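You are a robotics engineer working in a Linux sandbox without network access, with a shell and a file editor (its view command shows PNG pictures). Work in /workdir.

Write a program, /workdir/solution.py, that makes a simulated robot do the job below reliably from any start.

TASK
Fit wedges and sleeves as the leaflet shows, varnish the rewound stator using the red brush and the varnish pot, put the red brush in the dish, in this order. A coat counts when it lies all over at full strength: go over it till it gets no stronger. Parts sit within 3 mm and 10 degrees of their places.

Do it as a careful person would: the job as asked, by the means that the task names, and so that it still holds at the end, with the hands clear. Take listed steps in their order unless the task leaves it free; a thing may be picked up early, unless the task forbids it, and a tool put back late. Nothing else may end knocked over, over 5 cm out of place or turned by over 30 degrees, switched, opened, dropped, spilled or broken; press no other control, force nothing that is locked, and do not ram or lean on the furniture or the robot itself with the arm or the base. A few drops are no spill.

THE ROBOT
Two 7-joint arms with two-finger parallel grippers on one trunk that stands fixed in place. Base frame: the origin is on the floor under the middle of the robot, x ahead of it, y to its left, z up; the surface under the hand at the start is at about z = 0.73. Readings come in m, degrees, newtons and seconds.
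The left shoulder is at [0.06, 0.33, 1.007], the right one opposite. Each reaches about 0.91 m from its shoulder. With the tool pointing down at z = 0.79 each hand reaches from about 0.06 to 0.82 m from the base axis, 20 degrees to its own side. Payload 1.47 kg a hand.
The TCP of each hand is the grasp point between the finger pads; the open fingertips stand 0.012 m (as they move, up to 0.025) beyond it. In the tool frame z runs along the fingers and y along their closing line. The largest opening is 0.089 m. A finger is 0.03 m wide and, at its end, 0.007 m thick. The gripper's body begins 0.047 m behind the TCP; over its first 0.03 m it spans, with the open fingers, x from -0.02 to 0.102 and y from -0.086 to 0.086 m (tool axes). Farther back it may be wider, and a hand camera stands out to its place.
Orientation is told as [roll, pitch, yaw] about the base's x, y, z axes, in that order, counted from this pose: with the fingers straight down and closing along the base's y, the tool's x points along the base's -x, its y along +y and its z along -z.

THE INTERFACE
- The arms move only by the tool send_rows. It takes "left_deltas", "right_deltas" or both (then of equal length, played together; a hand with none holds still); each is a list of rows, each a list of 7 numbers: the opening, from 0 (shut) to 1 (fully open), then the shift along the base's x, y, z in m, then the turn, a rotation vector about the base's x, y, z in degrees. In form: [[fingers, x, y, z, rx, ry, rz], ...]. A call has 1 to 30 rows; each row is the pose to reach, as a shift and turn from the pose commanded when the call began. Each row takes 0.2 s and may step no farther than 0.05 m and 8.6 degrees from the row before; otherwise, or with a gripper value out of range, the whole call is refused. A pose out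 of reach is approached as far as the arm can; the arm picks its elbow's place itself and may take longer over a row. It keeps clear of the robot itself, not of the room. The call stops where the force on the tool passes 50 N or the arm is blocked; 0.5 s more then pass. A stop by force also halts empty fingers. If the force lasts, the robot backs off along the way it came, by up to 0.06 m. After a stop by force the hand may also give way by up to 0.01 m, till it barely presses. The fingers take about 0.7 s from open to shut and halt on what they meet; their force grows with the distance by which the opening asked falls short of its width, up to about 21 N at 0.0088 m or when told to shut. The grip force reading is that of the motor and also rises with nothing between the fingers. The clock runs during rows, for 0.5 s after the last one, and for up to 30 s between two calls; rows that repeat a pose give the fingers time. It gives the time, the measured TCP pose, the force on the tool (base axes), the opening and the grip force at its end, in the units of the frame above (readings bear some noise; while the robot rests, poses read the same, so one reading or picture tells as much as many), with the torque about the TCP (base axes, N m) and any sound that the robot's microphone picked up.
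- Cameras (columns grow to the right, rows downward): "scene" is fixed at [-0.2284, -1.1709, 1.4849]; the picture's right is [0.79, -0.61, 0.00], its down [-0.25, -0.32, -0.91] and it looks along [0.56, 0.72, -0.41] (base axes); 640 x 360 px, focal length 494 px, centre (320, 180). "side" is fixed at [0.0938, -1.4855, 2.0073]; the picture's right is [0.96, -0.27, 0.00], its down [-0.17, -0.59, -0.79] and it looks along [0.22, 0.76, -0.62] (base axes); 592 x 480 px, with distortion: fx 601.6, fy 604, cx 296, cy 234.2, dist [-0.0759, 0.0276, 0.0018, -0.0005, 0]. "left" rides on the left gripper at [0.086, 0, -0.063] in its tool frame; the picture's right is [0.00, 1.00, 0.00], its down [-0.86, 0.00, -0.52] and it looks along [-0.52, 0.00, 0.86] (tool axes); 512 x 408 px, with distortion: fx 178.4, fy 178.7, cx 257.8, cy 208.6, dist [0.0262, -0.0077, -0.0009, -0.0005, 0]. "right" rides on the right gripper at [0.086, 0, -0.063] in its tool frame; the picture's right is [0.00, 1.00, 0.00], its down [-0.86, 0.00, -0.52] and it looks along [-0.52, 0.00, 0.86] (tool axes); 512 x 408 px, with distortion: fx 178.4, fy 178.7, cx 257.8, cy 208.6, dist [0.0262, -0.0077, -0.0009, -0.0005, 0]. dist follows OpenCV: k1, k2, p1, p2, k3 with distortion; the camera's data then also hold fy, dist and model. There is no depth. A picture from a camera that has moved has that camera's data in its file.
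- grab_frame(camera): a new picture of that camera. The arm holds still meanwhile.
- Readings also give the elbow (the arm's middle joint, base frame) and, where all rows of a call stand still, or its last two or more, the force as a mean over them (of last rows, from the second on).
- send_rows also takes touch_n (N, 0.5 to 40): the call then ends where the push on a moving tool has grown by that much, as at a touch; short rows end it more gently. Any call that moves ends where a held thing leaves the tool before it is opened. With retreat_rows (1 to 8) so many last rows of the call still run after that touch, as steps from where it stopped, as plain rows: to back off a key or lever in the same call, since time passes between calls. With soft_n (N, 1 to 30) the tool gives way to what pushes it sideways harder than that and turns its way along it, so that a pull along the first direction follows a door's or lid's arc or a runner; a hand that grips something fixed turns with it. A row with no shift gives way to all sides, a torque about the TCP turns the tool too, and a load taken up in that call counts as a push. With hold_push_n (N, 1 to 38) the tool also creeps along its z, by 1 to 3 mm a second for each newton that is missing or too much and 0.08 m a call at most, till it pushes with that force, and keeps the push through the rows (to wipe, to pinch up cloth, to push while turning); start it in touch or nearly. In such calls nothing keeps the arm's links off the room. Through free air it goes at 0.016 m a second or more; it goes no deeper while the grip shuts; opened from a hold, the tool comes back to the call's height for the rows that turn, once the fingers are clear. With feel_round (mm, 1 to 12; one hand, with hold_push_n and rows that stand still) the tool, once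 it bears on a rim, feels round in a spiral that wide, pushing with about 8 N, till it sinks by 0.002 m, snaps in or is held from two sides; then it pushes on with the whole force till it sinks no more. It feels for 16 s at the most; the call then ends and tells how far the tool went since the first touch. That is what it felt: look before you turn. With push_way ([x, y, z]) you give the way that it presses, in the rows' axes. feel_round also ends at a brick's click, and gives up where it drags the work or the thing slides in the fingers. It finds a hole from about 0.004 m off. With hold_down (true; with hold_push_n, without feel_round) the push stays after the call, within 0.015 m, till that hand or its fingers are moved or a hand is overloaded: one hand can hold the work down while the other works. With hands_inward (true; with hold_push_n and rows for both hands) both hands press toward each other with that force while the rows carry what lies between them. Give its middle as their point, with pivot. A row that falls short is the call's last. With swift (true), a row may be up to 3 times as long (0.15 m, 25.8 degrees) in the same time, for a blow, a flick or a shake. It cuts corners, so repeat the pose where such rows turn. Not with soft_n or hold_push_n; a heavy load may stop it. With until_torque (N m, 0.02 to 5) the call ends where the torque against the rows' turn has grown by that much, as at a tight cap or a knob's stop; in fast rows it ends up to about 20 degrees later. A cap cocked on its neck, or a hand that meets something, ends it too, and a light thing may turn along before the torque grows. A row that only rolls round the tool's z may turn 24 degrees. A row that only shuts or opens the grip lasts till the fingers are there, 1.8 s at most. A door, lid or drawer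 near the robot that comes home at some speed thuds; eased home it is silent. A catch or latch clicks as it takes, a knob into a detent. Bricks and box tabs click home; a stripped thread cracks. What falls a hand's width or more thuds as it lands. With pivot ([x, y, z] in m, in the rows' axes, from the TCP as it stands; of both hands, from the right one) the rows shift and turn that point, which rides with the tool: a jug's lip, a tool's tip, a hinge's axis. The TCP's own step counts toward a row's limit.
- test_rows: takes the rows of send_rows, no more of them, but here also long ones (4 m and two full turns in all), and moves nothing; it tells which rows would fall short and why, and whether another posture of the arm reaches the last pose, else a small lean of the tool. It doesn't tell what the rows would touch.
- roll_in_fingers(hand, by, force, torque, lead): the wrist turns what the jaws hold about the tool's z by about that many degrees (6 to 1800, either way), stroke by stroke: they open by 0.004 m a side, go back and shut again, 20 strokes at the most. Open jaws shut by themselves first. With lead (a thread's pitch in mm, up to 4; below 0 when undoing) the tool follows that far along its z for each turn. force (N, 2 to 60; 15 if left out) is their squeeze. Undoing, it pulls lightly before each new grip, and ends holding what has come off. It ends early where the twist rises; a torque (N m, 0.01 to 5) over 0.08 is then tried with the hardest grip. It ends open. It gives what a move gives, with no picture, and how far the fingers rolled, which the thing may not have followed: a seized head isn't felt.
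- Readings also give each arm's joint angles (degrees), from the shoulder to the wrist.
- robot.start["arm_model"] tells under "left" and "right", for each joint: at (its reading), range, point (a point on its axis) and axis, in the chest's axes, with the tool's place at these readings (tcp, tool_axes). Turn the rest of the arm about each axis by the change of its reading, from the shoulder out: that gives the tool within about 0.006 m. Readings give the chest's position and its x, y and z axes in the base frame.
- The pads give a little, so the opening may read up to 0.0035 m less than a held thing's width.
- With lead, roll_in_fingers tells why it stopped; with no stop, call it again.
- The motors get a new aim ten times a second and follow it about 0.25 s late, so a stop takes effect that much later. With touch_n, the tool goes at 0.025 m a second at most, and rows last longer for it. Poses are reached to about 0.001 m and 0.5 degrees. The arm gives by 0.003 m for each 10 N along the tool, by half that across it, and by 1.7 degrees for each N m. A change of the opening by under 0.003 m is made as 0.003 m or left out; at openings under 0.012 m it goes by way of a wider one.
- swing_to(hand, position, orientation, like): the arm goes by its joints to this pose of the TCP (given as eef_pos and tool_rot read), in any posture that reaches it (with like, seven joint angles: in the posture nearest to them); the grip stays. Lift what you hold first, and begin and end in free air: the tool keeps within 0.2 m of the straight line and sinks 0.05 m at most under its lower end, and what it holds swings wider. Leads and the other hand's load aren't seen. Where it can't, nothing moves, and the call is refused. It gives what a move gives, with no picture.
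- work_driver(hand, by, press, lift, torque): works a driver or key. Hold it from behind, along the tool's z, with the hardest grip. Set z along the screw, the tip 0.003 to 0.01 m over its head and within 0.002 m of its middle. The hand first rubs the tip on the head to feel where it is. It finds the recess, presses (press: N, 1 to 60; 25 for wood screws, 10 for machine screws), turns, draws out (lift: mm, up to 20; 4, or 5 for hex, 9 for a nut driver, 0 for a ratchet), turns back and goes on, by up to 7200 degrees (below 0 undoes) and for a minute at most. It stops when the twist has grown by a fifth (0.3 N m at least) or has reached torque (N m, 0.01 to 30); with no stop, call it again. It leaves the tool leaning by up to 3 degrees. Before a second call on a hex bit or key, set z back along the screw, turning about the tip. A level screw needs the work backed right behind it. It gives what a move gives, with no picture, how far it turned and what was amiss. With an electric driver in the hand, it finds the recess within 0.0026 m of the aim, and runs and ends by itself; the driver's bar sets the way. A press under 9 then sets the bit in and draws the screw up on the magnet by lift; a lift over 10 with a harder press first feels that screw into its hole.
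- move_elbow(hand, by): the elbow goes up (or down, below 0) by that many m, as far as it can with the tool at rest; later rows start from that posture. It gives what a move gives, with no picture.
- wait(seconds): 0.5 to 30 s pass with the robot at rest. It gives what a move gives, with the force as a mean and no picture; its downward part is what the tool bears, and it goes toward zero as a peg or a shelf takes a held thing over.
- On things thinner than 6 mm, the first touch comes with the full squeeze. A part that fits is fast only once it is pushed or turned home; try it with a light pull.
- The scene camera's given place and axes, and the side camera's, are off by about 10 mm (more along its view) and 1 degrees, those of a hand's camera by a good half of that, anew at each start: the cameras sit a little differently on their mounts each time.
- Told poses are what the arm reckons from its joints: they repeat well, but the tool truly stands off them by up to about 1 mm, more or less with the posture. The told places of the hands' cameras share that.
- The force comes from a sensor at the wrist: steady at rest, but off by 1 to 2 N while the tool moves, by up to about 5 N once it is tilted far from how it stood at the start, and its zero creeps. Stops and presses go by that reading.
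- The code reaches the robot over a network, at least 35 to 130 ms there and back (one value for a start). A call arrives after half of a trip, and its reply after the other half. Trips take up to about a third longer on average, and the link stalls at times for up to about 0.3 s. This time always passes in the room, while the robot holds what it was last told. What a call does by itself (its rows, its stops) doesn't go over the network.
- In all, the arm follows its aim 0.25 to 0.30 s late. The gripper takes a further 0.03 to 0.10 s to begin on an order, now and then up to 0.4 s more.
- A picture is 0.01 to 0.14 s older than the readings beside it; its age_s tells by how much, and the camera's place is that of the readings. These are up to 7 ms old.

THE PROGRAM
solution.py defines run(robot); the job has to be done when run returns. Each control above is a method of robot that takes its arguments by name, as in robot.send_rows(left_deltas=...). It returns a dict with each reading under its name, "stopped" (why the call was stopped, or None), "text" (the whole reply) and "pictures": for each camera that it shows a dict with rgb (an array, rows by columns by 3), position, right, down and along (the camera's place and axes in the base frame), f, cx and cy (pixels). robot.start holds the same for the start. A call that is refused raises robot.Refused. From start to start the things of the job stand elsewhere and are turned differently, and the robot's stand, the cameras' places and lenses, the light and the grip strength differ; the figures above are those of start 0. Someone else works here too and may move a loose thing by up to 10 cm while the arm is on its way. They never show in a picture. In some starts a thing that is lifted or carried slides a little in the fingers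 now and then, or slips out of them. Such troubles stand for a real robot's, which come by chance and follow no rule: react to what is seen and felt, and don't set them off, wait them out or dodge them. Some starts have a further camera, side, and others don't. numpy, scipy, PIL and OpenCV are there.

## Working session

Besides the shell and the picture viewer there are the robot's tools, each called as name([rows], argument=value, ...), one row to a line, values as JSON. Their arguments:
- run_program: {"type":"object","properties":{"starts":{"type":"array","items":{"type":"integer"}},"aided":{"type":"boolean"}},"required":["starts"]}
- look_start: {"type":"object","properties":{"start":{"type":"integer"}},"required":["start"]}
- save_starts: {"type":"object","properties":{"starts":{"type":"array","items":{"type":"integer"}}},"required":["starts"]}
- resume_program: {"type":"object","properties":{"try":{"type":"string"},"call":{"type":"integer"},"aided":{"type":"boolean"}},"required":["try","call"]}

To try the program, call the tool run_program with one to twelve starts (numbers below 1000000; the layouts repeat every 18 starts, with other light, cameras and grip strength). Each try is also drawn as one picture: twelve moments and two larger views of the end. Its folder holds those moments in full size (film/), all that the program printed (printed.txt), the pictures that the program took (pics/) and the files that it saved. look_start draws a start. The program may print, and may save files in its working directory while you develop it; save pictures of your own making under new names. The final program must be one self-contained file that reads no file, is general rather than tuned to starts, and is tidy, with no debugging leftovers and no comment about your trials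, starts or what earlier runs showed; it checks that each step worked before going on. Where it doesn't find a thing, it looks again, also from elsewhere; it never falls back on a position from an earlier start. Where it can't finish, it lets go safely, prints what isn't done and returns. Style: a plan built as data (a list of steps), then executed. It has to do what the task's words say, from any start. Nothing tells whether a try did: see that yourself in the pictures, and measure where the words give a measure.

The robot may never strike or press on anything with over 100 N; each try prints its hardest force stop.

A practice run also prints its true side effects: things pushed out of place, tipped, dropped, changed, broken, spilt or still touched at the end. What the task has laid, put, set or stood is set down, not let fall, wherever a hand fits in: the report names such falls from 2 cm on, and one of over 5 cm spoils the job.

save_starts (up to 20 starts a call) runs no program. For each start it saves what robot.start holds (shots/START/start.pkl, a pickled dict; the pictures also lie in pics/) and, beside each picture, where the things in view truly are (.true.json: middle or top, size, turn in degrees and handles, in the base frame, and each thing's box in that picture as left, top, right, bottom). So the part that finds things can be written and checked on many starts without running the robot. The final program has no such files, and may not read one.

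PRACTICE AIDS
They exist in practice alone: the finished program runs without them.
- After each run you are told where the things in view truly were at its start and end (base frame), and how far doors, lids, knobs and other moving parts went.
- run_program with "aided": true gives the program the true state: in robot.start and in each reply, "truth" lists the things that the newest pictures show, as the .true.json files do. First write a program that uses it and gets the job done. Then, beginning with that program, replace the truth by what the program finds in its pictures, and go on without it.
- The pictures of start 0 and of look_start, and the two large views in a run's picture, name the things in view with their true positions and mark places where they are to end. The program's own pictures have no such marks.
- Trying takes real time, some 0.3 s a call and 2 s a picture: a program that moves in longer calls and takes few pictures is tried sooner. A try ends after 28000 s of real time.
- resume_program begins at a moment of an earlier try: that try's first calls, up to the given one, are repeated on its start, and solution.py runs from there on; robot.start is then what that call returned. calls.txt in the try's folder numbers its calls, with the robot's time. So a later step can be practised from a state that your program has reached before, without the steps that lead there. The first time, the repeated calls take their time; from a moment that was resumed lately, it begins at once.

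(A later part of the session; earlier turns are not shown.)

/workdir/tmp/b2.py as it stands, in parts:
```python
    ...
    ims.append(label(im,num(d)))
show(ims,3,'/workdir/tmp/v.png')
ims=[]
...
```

run_program(starts=[72001,81003,90006,108009,126010,144012,162013,180016,198007,216000,234004,252014])

```text
start 72001: the program ran to its end; ended at 1520 s after 1060 calls; force stops 0; side effects: none; picture: runs/037_start72001/film.png
truly, at the start (base frame, m): slot wedge middle [0.638, 0.231, 0.768], turned 0.0 degrees; slot wedge middle [0.638, 0.195, 0.768], turned 0.0 degrees; slot wedge middle [0.638, 0.159, 0.768], turned 0.0 degrees; slot wedge middle [0.678, 0.231, 0.768], turned 0.0 degrees; slot wedge middle [0.678, 0.195, 0.768], turned 0.0 degrees; yellow sleeve middle [0.5, 0.249, 0.761], turned -90.0 degrees; blue sleeve middle [0.5, 0.177, 0.761], turned -90.0 degrees; yellow sleeve middle [0.5, 0.213, 0.761], turned -90.0 degrees; blue sleeve middle [0.5, 0.141, 0.761], turned -90.0 degrees; red brush middle [0.62, -0.243, 0.737], turned -168.0 degrees; rewound stator middle [0.54, -0.022, 0.812], turned 148.0 degrees; varnish pot middle [0.83, -0.222, 0.761], turned 171.0 degrees; dish top [0.642, -0.426, 0.734], turned -64.0 degrees
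truly, at the end (base frame, m): slot wedge middle [0.564, 0.034, 0.795], turned -115.0 degrees; slot wedge middle [0.596, -0.024, 0.795], turned -9.0 degrees; slot wedge middle [0.59, 0.01, 0.795], turned 28.0 degrees; slot wedge middle [0.544, -0.065, 0.795], turned -90.0 degrees; slot wedge middle [0.511, -0.052, 0.795], turned 48.0 degrees; slot wedge middle [0.577, -0.054, 0.795], turned -50.0 degrees; slot wedge middle [0.494, -0.021, 0.795], turned 9.0 degrees; slot wedge middle [0.501, 0.013, 0.795], turned -35.0 degrees; slot wedge middle [0.529, 0.035, 0.795], turned -69.0 degrees; yellow sleeve middle [0.436, -0.034, 0.856], turned -31.0 degrees; blue sleeve middle [0.577, -0.122, 0.856], turned 157.0 degrees; yellow sleeve middle [0.516, -0.122, 0.856], turned -62.0 degrees; blue sleeve middle [0.462, -0.09, 0.856], turned -31.0 degrees; red brush middle [0.646, -0.424, 0.741], turned -153.0 degrees; rewound stator middle [0.54, -0.022, 0.812], turned 148.0 degrees; varnish pot middle [0.83, -0.222, 0.761], turned 171.0 degrees
Done.

start 81003: the program ran to its end; ended at 1592 s after 1071 calls; force stops 0; side effects: none; picture: runs/037_start81003/film.png
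truly, at the start (base frame, m): slot wedge middle [0.592, 0.381, 0.768], turned 0.0 degrees; slot wedge middle [0.592, 0.345, 0.768], turned 0.0 degrees; slot wedge middle [0.592, 0.309, 0.768], turned 0.0 degrees; slot wedge middle [0.638, 0.381, 0.768], turned 0.0 degrees; slot wedge middle [0.638, 0.345, 0.768], turned 0.0 degrees; slot wedge middle [0.638, 0.309, 0.768], turned 0.0 degrees; slot wedge middle [0.678, 0.381, 0.768], turned 0.0 degrees; slot wedge middle [0.678, 0.345, 0.768], turned 0.0 degrees; slot wedge middle [0.672, 0.309, 0.768], turned 0.0 degrees; yellow sleeve middle [0.5, 0.399, 0.761], turned -90.0 degrees; blue sleeve middle [0.5, 0.327, 0.761], turned -90.0 degrees; yellow sleeve middle [0.5, 0.363, 0.761], turned -90.0 degrees; blue sleeve middle [0.5, 0.291, 0.761], turned -90.0 degrees; red brush middle [0.536, -0.098, 0.737], turned 71.0 degrees; rewound stator middle [0.657, 0.175, 0.812], turned -179.0 degrees; varnish pot middle [0.666, -0.105, 0.761], turned 18.0 degrees
truly, at the end (base frame, m): slot wedge middle [0.706, 0.167, 0.795], turned -19.0 degrees; slot wedge middle [0.705, 0.203, 0.795], turned 21.0 degrees; slot wedge middle [0.682, 0.229, 0.795], turned 62.0 degrees; slot wedge middle [0.618, 0.151, 0.795], turned 41.0 degrees; slot wedge middle [0.649, 0.133, 0.795], turned -99.0 degrees; slot wedge middle [0.647, 0.235, 0.795], turned 104.0 degrees; slot wedge middle [0.606, 0.183, 0.795], turned 2.0 degrees; slot wedge middle [0.684, 0.14, 0.795], turned -59.0 degrees; slot wedge middle [0.617, 0.217, 0.795], turned 144.0 degrees; yellow sleeve middle [0.69, 0.076, 0.856], turned -40.0 degrees; blue sleeve middle [0.628, 0.075, 0.856], turned 173.0 degrees; yellow sleeve middle [0.575, 0.107, 0.856], turned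 137.0 degrees; blue sleeve middle [0.741, 0.11, 0.856], turned 176.0 degrees; red brush middle [0.708, -0.246, 0.741], turned -158.0 degrees; rewound stator middle [0.657, 0.175, 0.812], turned -179.0 degrees; varnish pot middle [0.666, -0.105, 0.761], turned 18.0 degrees
Done.

start 90006: the program ran to its end; ended at 1522 s after 1046 calls; force stops 0; side effects: none; picture: runs/037_start90006/film.png
truly, at the start (base frame, m): slot wedge middle [0.638, 0.231, 0.768], turned 0.0 degrees; slot wedge middle [0.638, 0.195, 0.768], turned 0.0 degrees; slot wedge middle [0.638, 0.159, 0.768], turned 0.0 degrees; slot wedge middle [0.678, 0.231, 0.768], turned 0.0 degrees; slot wedge middle [0.678, 0.195, 0.768], turned 0.0 degrees; yellow sleeve middle [0.5, 0.249, 0.761], turned -90.0 degrees; blue sleeve middle [0.5, 0.177, 0.761], turned -90.0 degrees; yellow sleeve middle [0.5, 0.213, 0.761], turned -90.0 degrees; blue sleeve middle [0.5, 0.141, 0.761], turned -90.0 degrees; red brush middle [0.467, -0.247, 0.737], turned 116.0 degrees; rewound stator middle [0.547, 0.007, 0.812], turned 88.0 degrees; varnish pot middle [0.609, -0.286, 0.761], turned -139.0 degrees; dish top [0.742, -0.282, 0.734], turned 2.0 degrees
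truly, at the end (base frame, m): slot wedge middle [0.601, -0.021, 0.795], turned -32.0 degrees; slot wedge middle [0.573, -0.043, 0.795], turned -72.0 degrees; slot wedge middle [0.608, 0.014, 0.795], turned 11.0 degrees; slot wedge middle [0.507, 0.017, 0.795], turned -12.0 degrees; slot wedge middle [0.512, -0.018, 0.795], turned 29.0 degrees; slot wedge middle [0.538, -0.042, 0.795], turned -117.0 degrees; slot wedge middle [0.525, 0.047, 0.795], turned -47.0 degrees; slot wedge middle [0.559, 0.058, 0.795], turned -95.0 degrees; slot wedge middle [0.591, 0.045, 0.795], turned 47.0 degrees; yellow sleeve middle [0.485, 0.092, 0.856], turned -21.0 degrees; blue sleeve middle [0.45, 0.041, 0.856], turned -24.0 degrees; yellow sleeve middle [0.449, -0.021, 0.856], turned -89.0 degrees; blue sleeve middle [0.48, -0.074, 0.856], turned -32.0 degrees; red brush middle [0.74, -0.275, 0.741], turned -88.0 degrees; rewound stator middle [0.548, 0.007, 0.812], turned 88.0 degrees; varnish pot middle [0.609, -0.286, 0.761], turned -139.0 degrees
Done.

start 108009: the program ran to its end; ended at 1449 s after 1036 calls; force stops 0; side effects: none; picture: runs/037_start108009/film.png
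truly, at the start (base frame, m): slot wedge middle [0.592, 0.231, 0.768], turned 0.0 degrees; slot wedge middle [0.592, 0.195, 0.768], turned 0.0 degrees; slot wedge middle [0.638, 0.231, 0.768], turned 0.0 degrees; slot wedge middle [0.638, 0.195, 0.768], turned 0.0 degrees; slot wedge middle [0.638, 0.159, 0.768], turned 0.0 degrees; slot wedge middle [0.678, 0.231, 0.768], turned 0.0 degrees; slot wedge middle [0.678, 0.195, 0.768], turned 0.0 degrees; yellow sleeve middle [0.5, 0.249, 0.761], turned -90.0 degrees; blue sleeve middle [0.5, 0.177, 0.761], turned -90.0 degrees; yellow sleeve middle [0.5, 0.213, 0.761], turned -90.0 degrees; blue sleeve middle [0.5, 0.141, 0.761], turned -90.0 degrees; red brush middle [0.441, -0.225, 0.738], turned 58.0 degrees; rewound stator middle [0.637, -0.05, 0.812], turned -16.0 degrees; varnish pot middle [0.598, -0.255, 0.761], turned -162.0 degrees; dish top [0.65, -0.425, 0.734], turned -90.0 degrees
truly, at the end (base frame, m): slot wedge middle [0.629, -0.11, 0.795], turned 84.0 degrees; slot wedge middle [0.657, -0.013, 0.795], turned 67.0 degrees; slot wedge middle [0.597, -0.095, 0.795], turned 44.0 degrees; slot wedge middle [0.593, -0.029, 0.795], turned -37.0 degrees; slot wedge middle [0.622, -0.009, 0.795], turned -77.0 degrees; slot wedge middle [0.684, -0.073, 0.795], turned -17.0 degrees; slot wedge middle [0.582, -0.062, 0.795], turned 4.0 degrees; slot wedge middle [0.663, -0.101, 0.795], turned -56.0 degrees; slot wedge middle [0.681, -0.038, 0.795], turned -156.0 degrees; yellow sleeve middle [0.735, -0.01, 0.856], turned -73.0 degrees; blue sleeve middle [0.575, 0.036, 0.856], turned -161.0 degrees; yellow sleeve middle [0.635, 0.054, 0.856], turned 174.0 degrees; blue sleeve middle [0.694, 0.036,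 0.856], turned 170.0 degrees; red brush middle [0.656, -0.427, 0.741], turned 179.0 degrees; rewound stator middle [0.637, -0.05, 0.812], turned -16.0 degrees; varnish pot middle [0.598, -0.255, 0.761], turned -162.0 degrees
Done.

start 126010: the program ran to its end; ended at 1564 s after 1045 calls; force stops 0; side effects: none; picture: runs/037_start126010/film.png
truly, at the start (base frame, m): slot wedge middle [0.492, 0.181, 0.768], turned 0.0 degrees; slot wedge middle [0.492, 0.145, 0.768], turned 0.0 degrees; slot wedge middle [0.492, 0.109, 0.768], turned 0.0 degrees; slot wedge middle [0.538, 0.181, 0.768], turned 0.0 degrees; slot wedge middle [0.538, 0.145, 0.768], turned 0.0 degrees; slot wedge middle [0.538, 0.109, 0.768], turned 0.0 degrees; slot wedge middle [0.578, 0.181, 0.768], turned 0.0 degrees; slot wedge middle [0.578, 0.145, 0.768], turned 0.0 degrees; slot wedge middle [0.572, 0.109, 0.768], turned 0.0 degrees; yellow sleeve middle [0.4, 0.199, 0.761], turned -90.0 degrees; blue sleeve middle [0.4, 0.127, 0.761], turned -90.0 degrees; yellow sleeve middle [0.4, 0.163, 0.761], turned -90.0 degrees; blue sleeve middle [0.4, 0.091, 0.761], turned -90.0 degrees; red brush middle [0.423, -0.272, 0.737], turned -8.0 degrees; rewound stator middle [0.577, -0.068, 0.812], turned 107.0 degrees; varnish pot middle [0.587, -0.27, 0.761], turned -166.0 degrees
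truly, at the end (base frame, m): slot wedge middle [0.571, -0.016, 0.795], turned -70.0 degrees; slot wedge middle [0.632, -0.041, 0.795], turned -151.0 degrees; slot wedge middle [0.543, -0.037, 0.795], turned 152.0 degrees; slot wedge middle [0.617, -0.106, 0.795], turned -53.0 degrees; slot wedge middle [0.584, -0.116, 0.795], turned -93.0 degrees; slot wedge middle [0.637, -0.076, 0.795], turned -12.0 degrees; slot wedge middle [0.551, -0.103, 0.795], turned 47.0 degrees; slot wedge middle [0.535, -0.072, 0.795], turned 9.0 degrees; slot wedge middle [0.605, -0.018, 0.795], turned -113.0 degrees; yellow sleeve middle [0.491, -0.127, 0.856], turned 170.0 degrees; blue sleeve middle [0.474, -0.067, 0.856], turned -179.0 degrees; yellow sleeve middle [0.491, -0.007, 0.856], turned -168.0 degrees; blue sleeve middle [0.54, -0.166, 0.856], turned 144.0 degrees; red brush middle [0.543, -0.409, 0.741], turned -165.0 degrees; rewound stator middle [0.577, -0.068, 0.812], turned 107.0 degrees; varnish pot middle [0.587, -0.27, 0.761], turned -166.0 degrees
Done.

start 144012: the program ran to its end; ended at 1560 s after 1060 calls; force stops 0; side effects: none; picture: runs/037_start144012/film.png
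truly, at the start (base frame, m): slot wedge middle [0.542, 0.181, 0.768], turned 0.0 degrees; slot wedge middle [0.542, 0.145, 0.768], turned 0.0 degrees; slot wedge middle [0.542, 0.109, 0.768], turned 0.0 degrees; slot wedge middle [0.588, 0.181, 0.768], turned 0.0 degrees; slot wedge middle [0.588, 0.145, 0.768], turned 0.0 degrees; slot wedge middle [0.588, 0.109, 0.768], turned 0.0 degrees; slot wedge middle [0.628, 0.181, 0.768], turned 0.0 degrees; slot wedge middle [0.628, 0.145, 0.768], turned 0.0 degrees; slot wedge middle [0.622, 0.109, 0.768], turned 0.0 degrees; yellow sleeve middle [0.45, 0.199, 0.761], turned -90.0 degrees; blue sleeve middle [0.45, 0.127, 0.761], turned -90.0 degrees; yellow sleeve middle [0.45, 0.163, 0.761], turned -90.0 degrees; red brush middle [0.508, -0.292, 0.737], turned 64.0 degrees; rewound stator middle [0.457, -0.03, 0.812], turned 94.0 degrees; varnish pot middle [0.642, -0.346, 0.761], turned 83.0 degrees; dish top [0.619, -0.467, 0.734], turned -93.0 degrees
truly, at the end (base frame, m): slot wedge middle [0.432, 0.008, 0.795], turned 132.0 degrees; slot wedge middle [0.513, -0.052, 0.795], turned -25.0 degrees; slot wedge middle [0.517, -0.017, 0.795], turned 14.0 degrees; slot wedge middle [0.452, -0.078, 0.795], turned -109.0 degrees; slot wedge middle [0.424, -0.057, 0.795], turned 33.0 degrees; slot wedge middle [0.487, -0.076, 0.795], turned -70.0 degrees; slot wedge middle [0.416, -0.023, 0.795], turned -7.0 degrees; slot wedge middle [0.464, 0.022, 0.795], turned -87.0 degrees; slot wedge middle [0.498, 0.013, 0.795], turned -125.0 degrees; yellow sleeve middle [0.387, 0.049, 0.856], turned -101.0 degrees; blue sleeve middle [0.398, -0.117, 0.856], turned 113.0 degrees; yellow sleeve middle [0.362, -0.067,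 0.856], turned 174.0 degrees; blue sleeve middle [0.358, -0.004, 0.856], turned -34.0 degrees; red brush middle [0.622, -0.464, 0.741], turned 177.0 degrees; rewound stator middle [0.457, -0.03, 0.812], turned 94.0 degrees; varnish pot middle [0.642, -0.346, 0.761], turned 83.0 degrees
Done.

start 162013: the program ran to its end; ended at 1676 s after 1173 calls; force stops 0; side effects: none; picture: runs/037_start162013/film.png
truly, at the start (base frame, m): slot wedge middle [0.492, 0.281, 0.768], turned 0.0 degrees; slot wedge middle [0.492, 0.245, 0.768], turned 0.0 degrees; slot wedge middle [0.492, 0.209, 0.768], turned 0.0 degrees; slot wedge middle [0.538, 0.281, 0.768], turned 0.0 degrees; slot wedge middle [0.538, 0.245, 0.768], turned 0.0 degrees; slot wedge middle [0.538, 0.209, 0.768], turned 0.0 degrees; slot wedge middle [0.578, 0.281, 0.768], turned 0.0 degrees; slot wedge middle [0.578, 0.245, 0.768], turned 0.0 degrees; yellow sleeve middle [0.4, 0.299, 0.761], turned -90.0 degrees; blue sleeve middle [0.4, 0.227, 0.761], turned -90.0 degrees; yellow sleeve middle [0.4, 0.263, 0.761], turned -90.0 degrees; blue sleeve middle [0.4, 0.191, 0.761], turned -90.0 degrees; red brush middle [0.317, 0.061, 0.737], turned -89.0 degrees; rewound stator middle [0.526, -0.006, 0.812], turned -95.0 degrees; varnish pot middle [0.63, -0.203, 0.761], turned -73.0 degrees; dish top [0.407, -0.339, 0.734], turned -50.0 degrees
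truly, at the end (base frame, m): slot wedge middle [0.502, 0.044, 0.795], turned -74.0 degrees; slot wedge middle [0.465, -0.01, 0.795], turned -176.0 degrees; slot wedge middle [0.563, 0.017, 0.795], turned 25.0 degrees; slot wedge middle [0.566, -0.018, 0.795], turned -13.0 degrees; slot wedge middle [0.537, 0.042, 0.795], turned -115.0 degrees; slot wedge middle [0.546, -0.047, 0.795], turned -51.0 degrees; slot wedge middle [0.512, -0.056, 0.795], turned -98.0 degrees; slot wedge middle [0.48, -0.041, 0.795], turned -137.0 degrees; yellow sleeve middle [0.626, 0.017, 0.856], turned 168.0 degrees; blue sleeve middle [0.598, 0.072, 0.856], turned -161.0 degrees; yellow sleeve middle [0.584, -0.093, 0.856], turned 162.0 degrees; blue sleeve middle [0.622, -0.045, 0.856], turned 140.0 degrees; red brush middle [0.408, -0.339, 0.741], turned 40.0 degrees; rewound stator middle [0.525, -0.006, 0.812], turned -95.0 degrees; varnish pot middle [0.63, -0.203, 0.761], turned -73.0 degrees; dish top [0.407, -0.339, 0.734], turned -50.0 degrees
Done.

start 180016: the program ran to its end; ended at 1540 s after 1070 calls; force stops 0; side effects: none; picture: runs/037_start180016/film.png
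truly, at the start (base frame, m): slot wedge middle [0.542, 0.181, 0.768], turned 0.0 degrees; slot wedge middle [0.542, 0.145, 0.768], turned 0.0 degrees; slot wedge middle [0.542, 0.109, 0.768], turned 0.0 degrees; slot wedge middle [0.588, 0.181, 0.768], turned 0.0 degrees; slot wedge middle [0.588, 0.145, 0.768], turned 0.0 degrees; slot wedge middle [0.588, 0.109, 0.768], turned 0.0 degrees; slot wedge middle [0.628, 0.181, 0.768], turned 0.0 degrees; slot wedge middle [0.628, 0.145, 0.768], turned 0.0 degrees; yellow sleeve middle [0.45, 0.199, 0.761], turned -90.0 degrees; blue sleeve middle [0.45, 0.127, 0.761], turned -90.0 degrees; yellow sleeve middle [0.45, 0.163, 0.761], turned -90.0 degrees; blue sleeve middle [0.45, 0.091, 0.761], turned -90.0 degrees; red brush middle [0.478, -0.283, 0.737], turned 0.0 degrees; rewound stator middle [0.604, -0.104, 0.812], turned -115.0 degrees; varnish pot middle [0.713, -0.327, 0.761], turned -171.0 degrees; dish top [0.544, -0.445, 0.734], turned -93.0 degrees
truly, at the end (base frame, m): slot wedge middle [0.646, -0.095, 0.795], turned 3.0 degrees; slot wedge middle [0.631, -0.063, 0.795], turned -135.0 degrees; slot wedge middle [0.573, -0.147, 0.795], turned 65.0 degrees; slot wedge middle [0.545, -0.087, 0.795], turned -20.0 degrees; slot wedge middle [0.549, -0.122, 0.795], turned 27.0 degrees; slot wedge middle [0.637, -0.129, 0.795], turned -35.0 degrees; slot wedge middle [0.566, -0.058, 0.795], turned -53.0 degrees; slot wedge middle [0.6, -0.049, 0.795], turned -95.0 degrees; slot wedge middle [0.608, -0.15, 0.795], turned -72.0 degrees; yellow sleeve middle [0.706, -0.117, 0.856], turned -165.0 degrees; blue sleeve middle [0.698, -0.056, 0.856], turned 161.0 degrees; yellow sleeve middle [0.628, -0.208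, 0.856], turned -147.0 degrees; blue sleeve middle [0.679, -0.174, 0.856], turned -145.0 degrees; red brush middle [0.548, -0.445, 0.741], turned 178.0 degrees; rewound stator middle [0.604, -0.104, 0.812], turned -115.0 degrees; varnish pot middle [0.713, -0.327, 0.761], turned -171.0 degrees
Done.

start 198007: the program ran to its end; ended at 1489 s after 1058 calls; force stops 0; side effects: none; picture: runs/037_start198007/film.png
truly, at the start (base frame, m): slot wedge middle [0.542, 0.295, 0.768], turned 0.0 degrees; slot wedge middle [0.588, 0.331, 0.768], turned 0.0 degrees; slot wedge middle [0.588, 0.295, 0.768], turned 0.0 degrees; slot wedge middle [0.588, 0.259, 0.768], turned 0.0 degrees; slot wedge middle [0.628, 0.331, 0.768], turned 0.0 degrees; yellow sleeve middle [0.45, 0.349, 0.761], turned -90.0 degrees; blue sleeve middle [0.45, 0.277, 0.761], turned -90.0 degrees; yellow sleeve middle [0.45, 0.313, 0.761], turned -90.0 degrees; blue sleeve middle [0.45, 0.241, 0.761], turned -90.0 degrees; red brush middle [0.521, -0.087, 0.737], turned -177.0 degrees; rewound stator middle [0.525, 0.076, 0.812], turned -95.0 degrees; varnish pot middle [0.716, -0.191, 0.761], turned -44.0 degrees; dish top [0.496, -0.23, 0.734], turned -60.0 degrees
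truly, at the end (base frame, m): slot wedge middle [0.503, 0.127, 0.795], turned 105.0 degrees; slot wedge middle [0.475, 0.107, 0.795], turned 146.0 degrees; slot wedge middle [0.465, 0.073, 0.795], turned -175.0 degrees; slot wedge middle [0.566, 0.063, 0.795], turned -15.0 degrees; slot wedge middle [0.563, 0.098, 0.795], turned 23.0 degrees; slot wedge middle [0.538, 0.124, 0.795], turned 65.0 degrees; slot wedge middle [0.545, 0.034, 0.795], turned -55.0 degrees; slot wedge middle [0.512, 0.026, 0.795], turned -95.0 degrees; slot wedge middle [0.479, 0.041, 0.795], turned -137.0 degrees; yellow sleeve middle [0.583, -0.012, 0.856], turned -130.0 degrees; blue sleeve middle [0.598, 0.153, 0.856], turned -89.0 degrees; yellow sleeve middle [0.627, 0.098, 0.856], turned -113.0 degrees; blue sleeve middle [0.621, 0.037, 0.856], turned -138.0 degrees; red brush middle [0.497, -0.228, 0.741], turned -150.0 degrees; rewound stator middle [0.526, 0.076, 0.812], turned -95.0 degrees; varnish pot middle [0.716, -0.191, 0.761], turned -44.0 degrees
Done.

start 216000: the program ran to its end; ended at 1622 s after 1120 calls; force stops 0; side effects: none; picture: runs/037_start216000/film.png
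truly, at the start (base frame, m): yellow sleeve middle [0.4, 0.249, 0.761], turned -90.0 degrees; blue sleeve middle [0.4, 0.177, 0.761], turned -90.0 degrees; yellow sleeve middle [0.4, 0.213, 0.761], turned -90.0 degrees; blue sleeve middle [0.4, 0.141, 0.761], turned -90.0 degrees; red brush middle [0.381, -0.341, 0.737], turned 135.0 degrees; rewound stator middle [0.454, -0.025, 0.812], turned -162.0 degrees; varnish pot middle [0.621, -0.262, 0.761], turned -121.0 degrees; dish top [0.6, -0.409, 0.734], turned -106.0 degrees
truly, at the end (base frame, m): slot wedge middle [0.427, 0.029, 0.795], turned -64.0 degrees; slot wedge middle [0.492, 0.016, 0.795], turned -142.0 degrees; slot wedge middle [0.462, 0.035, 0.795], turned -103.0 degrees; slot wedge middle [0.458, -0.067, 0.795], turned -81.0 degrees; slot wedge middle [0.489, -0.051, 0.795], turned -46.0 degrees; slot wedge middle [0.502, -0.018, 0.795], turned -1.0 degrees; slot wedge middle [0.424, -0.06, 0.795], turned -122.0 degrees; slot wedge middle [0.402, -0.032, 0.795], turned 19.0 degrees; slot wedge middle [0.403, 0.004, 0.795], turned -26.0 degrees; yellow sleeve middle [0.396, -0.112, 0.856], turned -93.0 degrees; blue sleeve middle [0.554, -0.061, 0.856], turned -166.0 degrees; yellow sleeve middle [0.514, -0.109, 0.856], turned -107.0 degrees; blue sleeve middle [0.455, -0.129, 0.856], turned 153.0 degrees; red brush middle [0.602, -0.409, 0.741], turned 164.0 degrees; rewound stator middle [0.454, -0.025, 0.812], turned -162.0 degrees; varnish pot middle [0.621, -0.262, 0.761], turned -121.0 degrees
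Done.

start 234004: the program ran to its end; ended at 1704 s after 1167 calls; force stops 0; side effects: none; picture: runs/037_start234004/film.png
truly, at the start (base frame, m): slot wedge middle [0.588, 0.331, 0.768], turned 0.0 degrees; slot wedge middle [0.588, 0.295, 0.768], turned 0.0 degrees; slot wedge middle [0.628, 0.331, 0.768], turned 0.0 degrees; slot wedge middle [0.628, 0.295, 0.768], turned 0.0 degrees; yellow sleeve middle [0.45, 0.349, 0.761], turned -90.0 degrees; blue sleeve middle [0.45, 0.277, 0.761], turned -90.0 degrees; yellow sleeve middle [0.45, 0.313, 0.761], turned -90.0 degrees; blue sleeve middle [0.45, 0.241, 0.761], turned -90.0 degrees; red brush middle [0.424, -0.267, 0.737], turned 124.0 degrees; rewound stator middle [0.449, 0.088, 0.812], turned -170.0 degrees; varnish pot middle [0.646, -0.138, 0.761], turned -59.0 degrees; dish top [0.616, -0.294, 0.734], turned -113.0 degrees
truly, at the end (base frame, m): slot wedge middle [0.403, 0.123, 0.795], turned -30.0 degrees; slot wedge middle [0.43, 0.146, 0.795], turned -71.0 degrees; slot wedge middle [0.492, 0.123, 0.795], turned -151.0 degrees; slot wedge middle [0.447, 0.045, 0.795], turned -92.0 degrees; slot wedge middle [0.479, 0.058, 0.795], turned -50.0 degrees; slot wedge middle [0.465, 0.145, 0.795], turned 71.0 degrees; slot wedge middle [0.414, 0.058, 0.795], turned -129.0 degrees; slot wedge middle [0.396, 0.089, 0.795], turned 9.0 degrees; slot wedge middle [0.497, 0.087, 0.795], turned 169.0 degrees; yellow sleeve middle [0.377, 0.009, 0.856], turned -107.0 degrees; blue sleeve middle [0.542, 0.036, 0.856], turned -87.0 degrees; yellow sleeve middle [0.496, -0.003, 0.856], turned -78.0 degrees; blue sleeve middle [0.433, -0.014, 0.856], turned -37.0 degrees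; red brush middle [0.622, -0.296, 0.741], turned 158.0 degrees; rewound stator middle [0.448, 0.088, 0.812], turned -170.0 degrees; varnish pot middle [0.646, -0.138, 0.761], turned -59.0 degrees
Done.

start 252014: the program ran to its end; ended at 1504 s after 1059 calls; force stops 0; side effects: none; picture: runs/037_start252014/film.png
truly, at the start (base frame, m): slot wedge middle [0.538, 0.181, 0.768], turned 0.0 degrees; slot wedge middle [0.538, 0.145, 0.768], turned 0.0 degrees; slot wedge middle [0.538, 0.109, 0.768], turned 0.0 degrees; slot wedge middle [0.578, 0.181, 0.768], turned 0.0 degrees; slot wedge middle [0.578, 0.145, 0.768], turned 0.0 degrees; yellow sleeve middle [0.4, 0.199, 0.761], turned -90.0 degrees; blue sleeve middle [0.4, 0.127, 0.761], turned -90.0 degrees; yellow sleeve middle [0.4, 0.163, 0.761], turned -90.0 degrees; blue sleeve middle [0.4, 0.091, 0.761], turned -90.0 degrees; red brush middle [0.409, -0.333, 0.737], turned -152.0 degrees; rewound stator middle [0.589, -0.067, 0.812], turned 118.0 degrees; varnish pot middle [0.584, -0.288, 0.761], turned 106.0 degrees; dish top [0.641, -0.447, 0.734], turned -62.0 degrees
truly, at the end (base frame, m): slot wedge middle [0.573, -0.017, 0.795], turned -63.0 degrees; slot wedge middle [0.637, -0.031, 0.795], turned -141.0 degrees; slot wedge middle [0.549, -0.044, 0.795], turned 153.0 degrees; slot wedge middle [0.604, -0.114, 0.795], turned -77.0 degrees; slot wedge middle [0.636, -0.097, 0.795], turned -41.0 degrees; slot wedge middle [0.649, -0.064, 0.795], turned -6.0 degrees; slot wedge middle [0.57, -0.106, 0.795], turned -122.0 degrees; slot wedge middle [0.548, -0.079, 0.795], turned 20.0 degrees; slot wedge middle [0.607, -0.012, 0.795], turned -105.0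 degrees; yellow sleeve middle [0.491, -0.025, 0.856], turned -172.0 degrees; blue sleeve middle [0.488, -0.086, 0.856], turned -165.0 degrees; yellow sleeve middle [0.517, -0.141, 0.856], turned 179.0 degrees; blue sleeve middle [0.572, -0.171, 0.856], turned 120.0 degrees; red brush middle [0.643, -0.444, 0.741], turned -152.0 degrees; rewound stator middle [0.589, -0.067, 0.812], turned 118.0 degrees; varnish pot middle [0.584, -0.288, 0.761], turned 106.0 degrees
Done.
```

```bash
cd /workdir; ls runs/037_start162013 runs/037_start162013/film; ls runs/037_start162013/pics | wc -l; ls runs/037_start162013/pics | tail -5; tail -3 runs/037_start162013/calls.txt | cut -c1-200
```

```text
runs/037_start162013:
calls.txt
film
film.png
pics
printed.txt
solution.py

runs/037_start162013/film:
00_0s.png
01_45s.png
02_94s.png
03_150s.png
04_236s.png
05_366s.png
06_592s.png
07_732s.png
08_902s.png
09_1111s.png
10_1367s.png
11_1676s.png
296
989_right.png
992_right.json
992_right.png
999_right.json
999_right.png
1171 1672.4 s send_rows
1172 1673.5 s wait
1173 1675.6 s send_rows
```

View /workdir/runs/037_start162013/film.png

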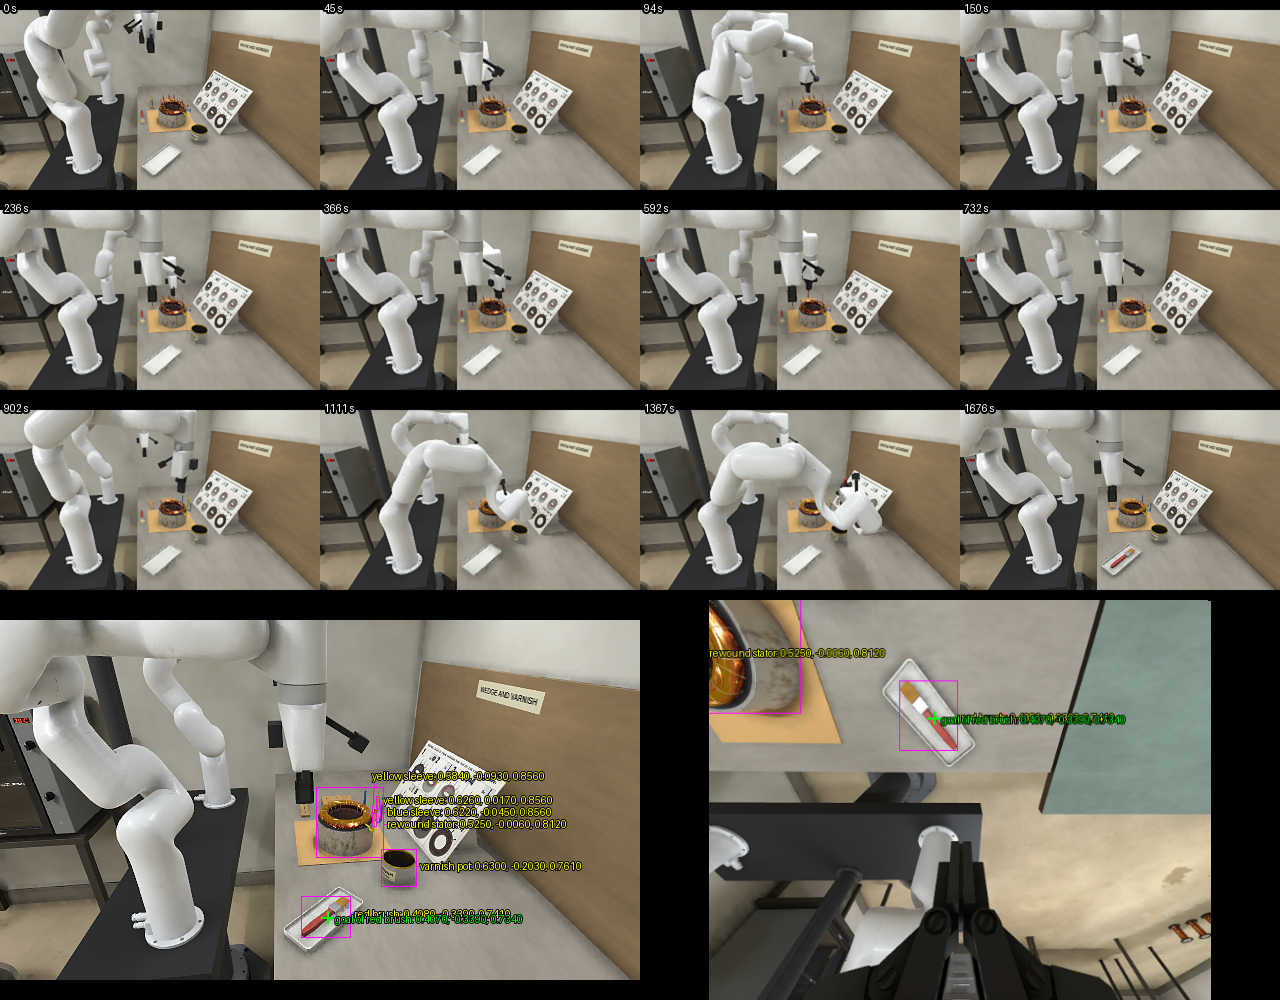

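```bash
cd /workdir/tmp; cat > fin.py <<'E'
import sys,glob,json,cv2,numpy as np,re
ims=[]
for d in sorted(glob.glob(f'/workdir/runs/{sys.argv[1]}_*')):
    fs=sorted(glob.glob(d+'/pics/*_left.png'),key=lambda f:int(f.split('/')[-1].split('_')[0]))
    im=cv2.imread(fs[-1]); f=im.astype(np.float32)
    cu=((f[...,2]-f[...,0])/(f.mean(-1)+30)>0.9).astype(np.float32)
    y,x=np.mgrid[-70:71,-70:71]; r=np.hypot(x,y); k=np.float32((r>45)&(r<62))-0.7*np.float32(r<32)
    s=cv2.filter2D(cu,-1,k); cy,cx=np.unravel_index(s.argmax(),s.shape)
    c=cv2.warpAffine(im,np.float32([[1.9,0,190-1.9*cx],[0,1.9,190-1.9*cy]]),(380,380),flags=cv2.INTER_CUBIC)
    cv2.putText(c,d.split('start')[1],(3,16),0,0.55,(0,255,0),1); ims.append(c)
while len(ims)%4: ims.append(0*ims[0])
cv2.imwrite('/workdir/tmp/v.png',np.vstack([np.hstack(ims[i:i+4]) for i in range(0,len(ims),4)]))
E
python fin.py 037
```

```text
(no output)
```

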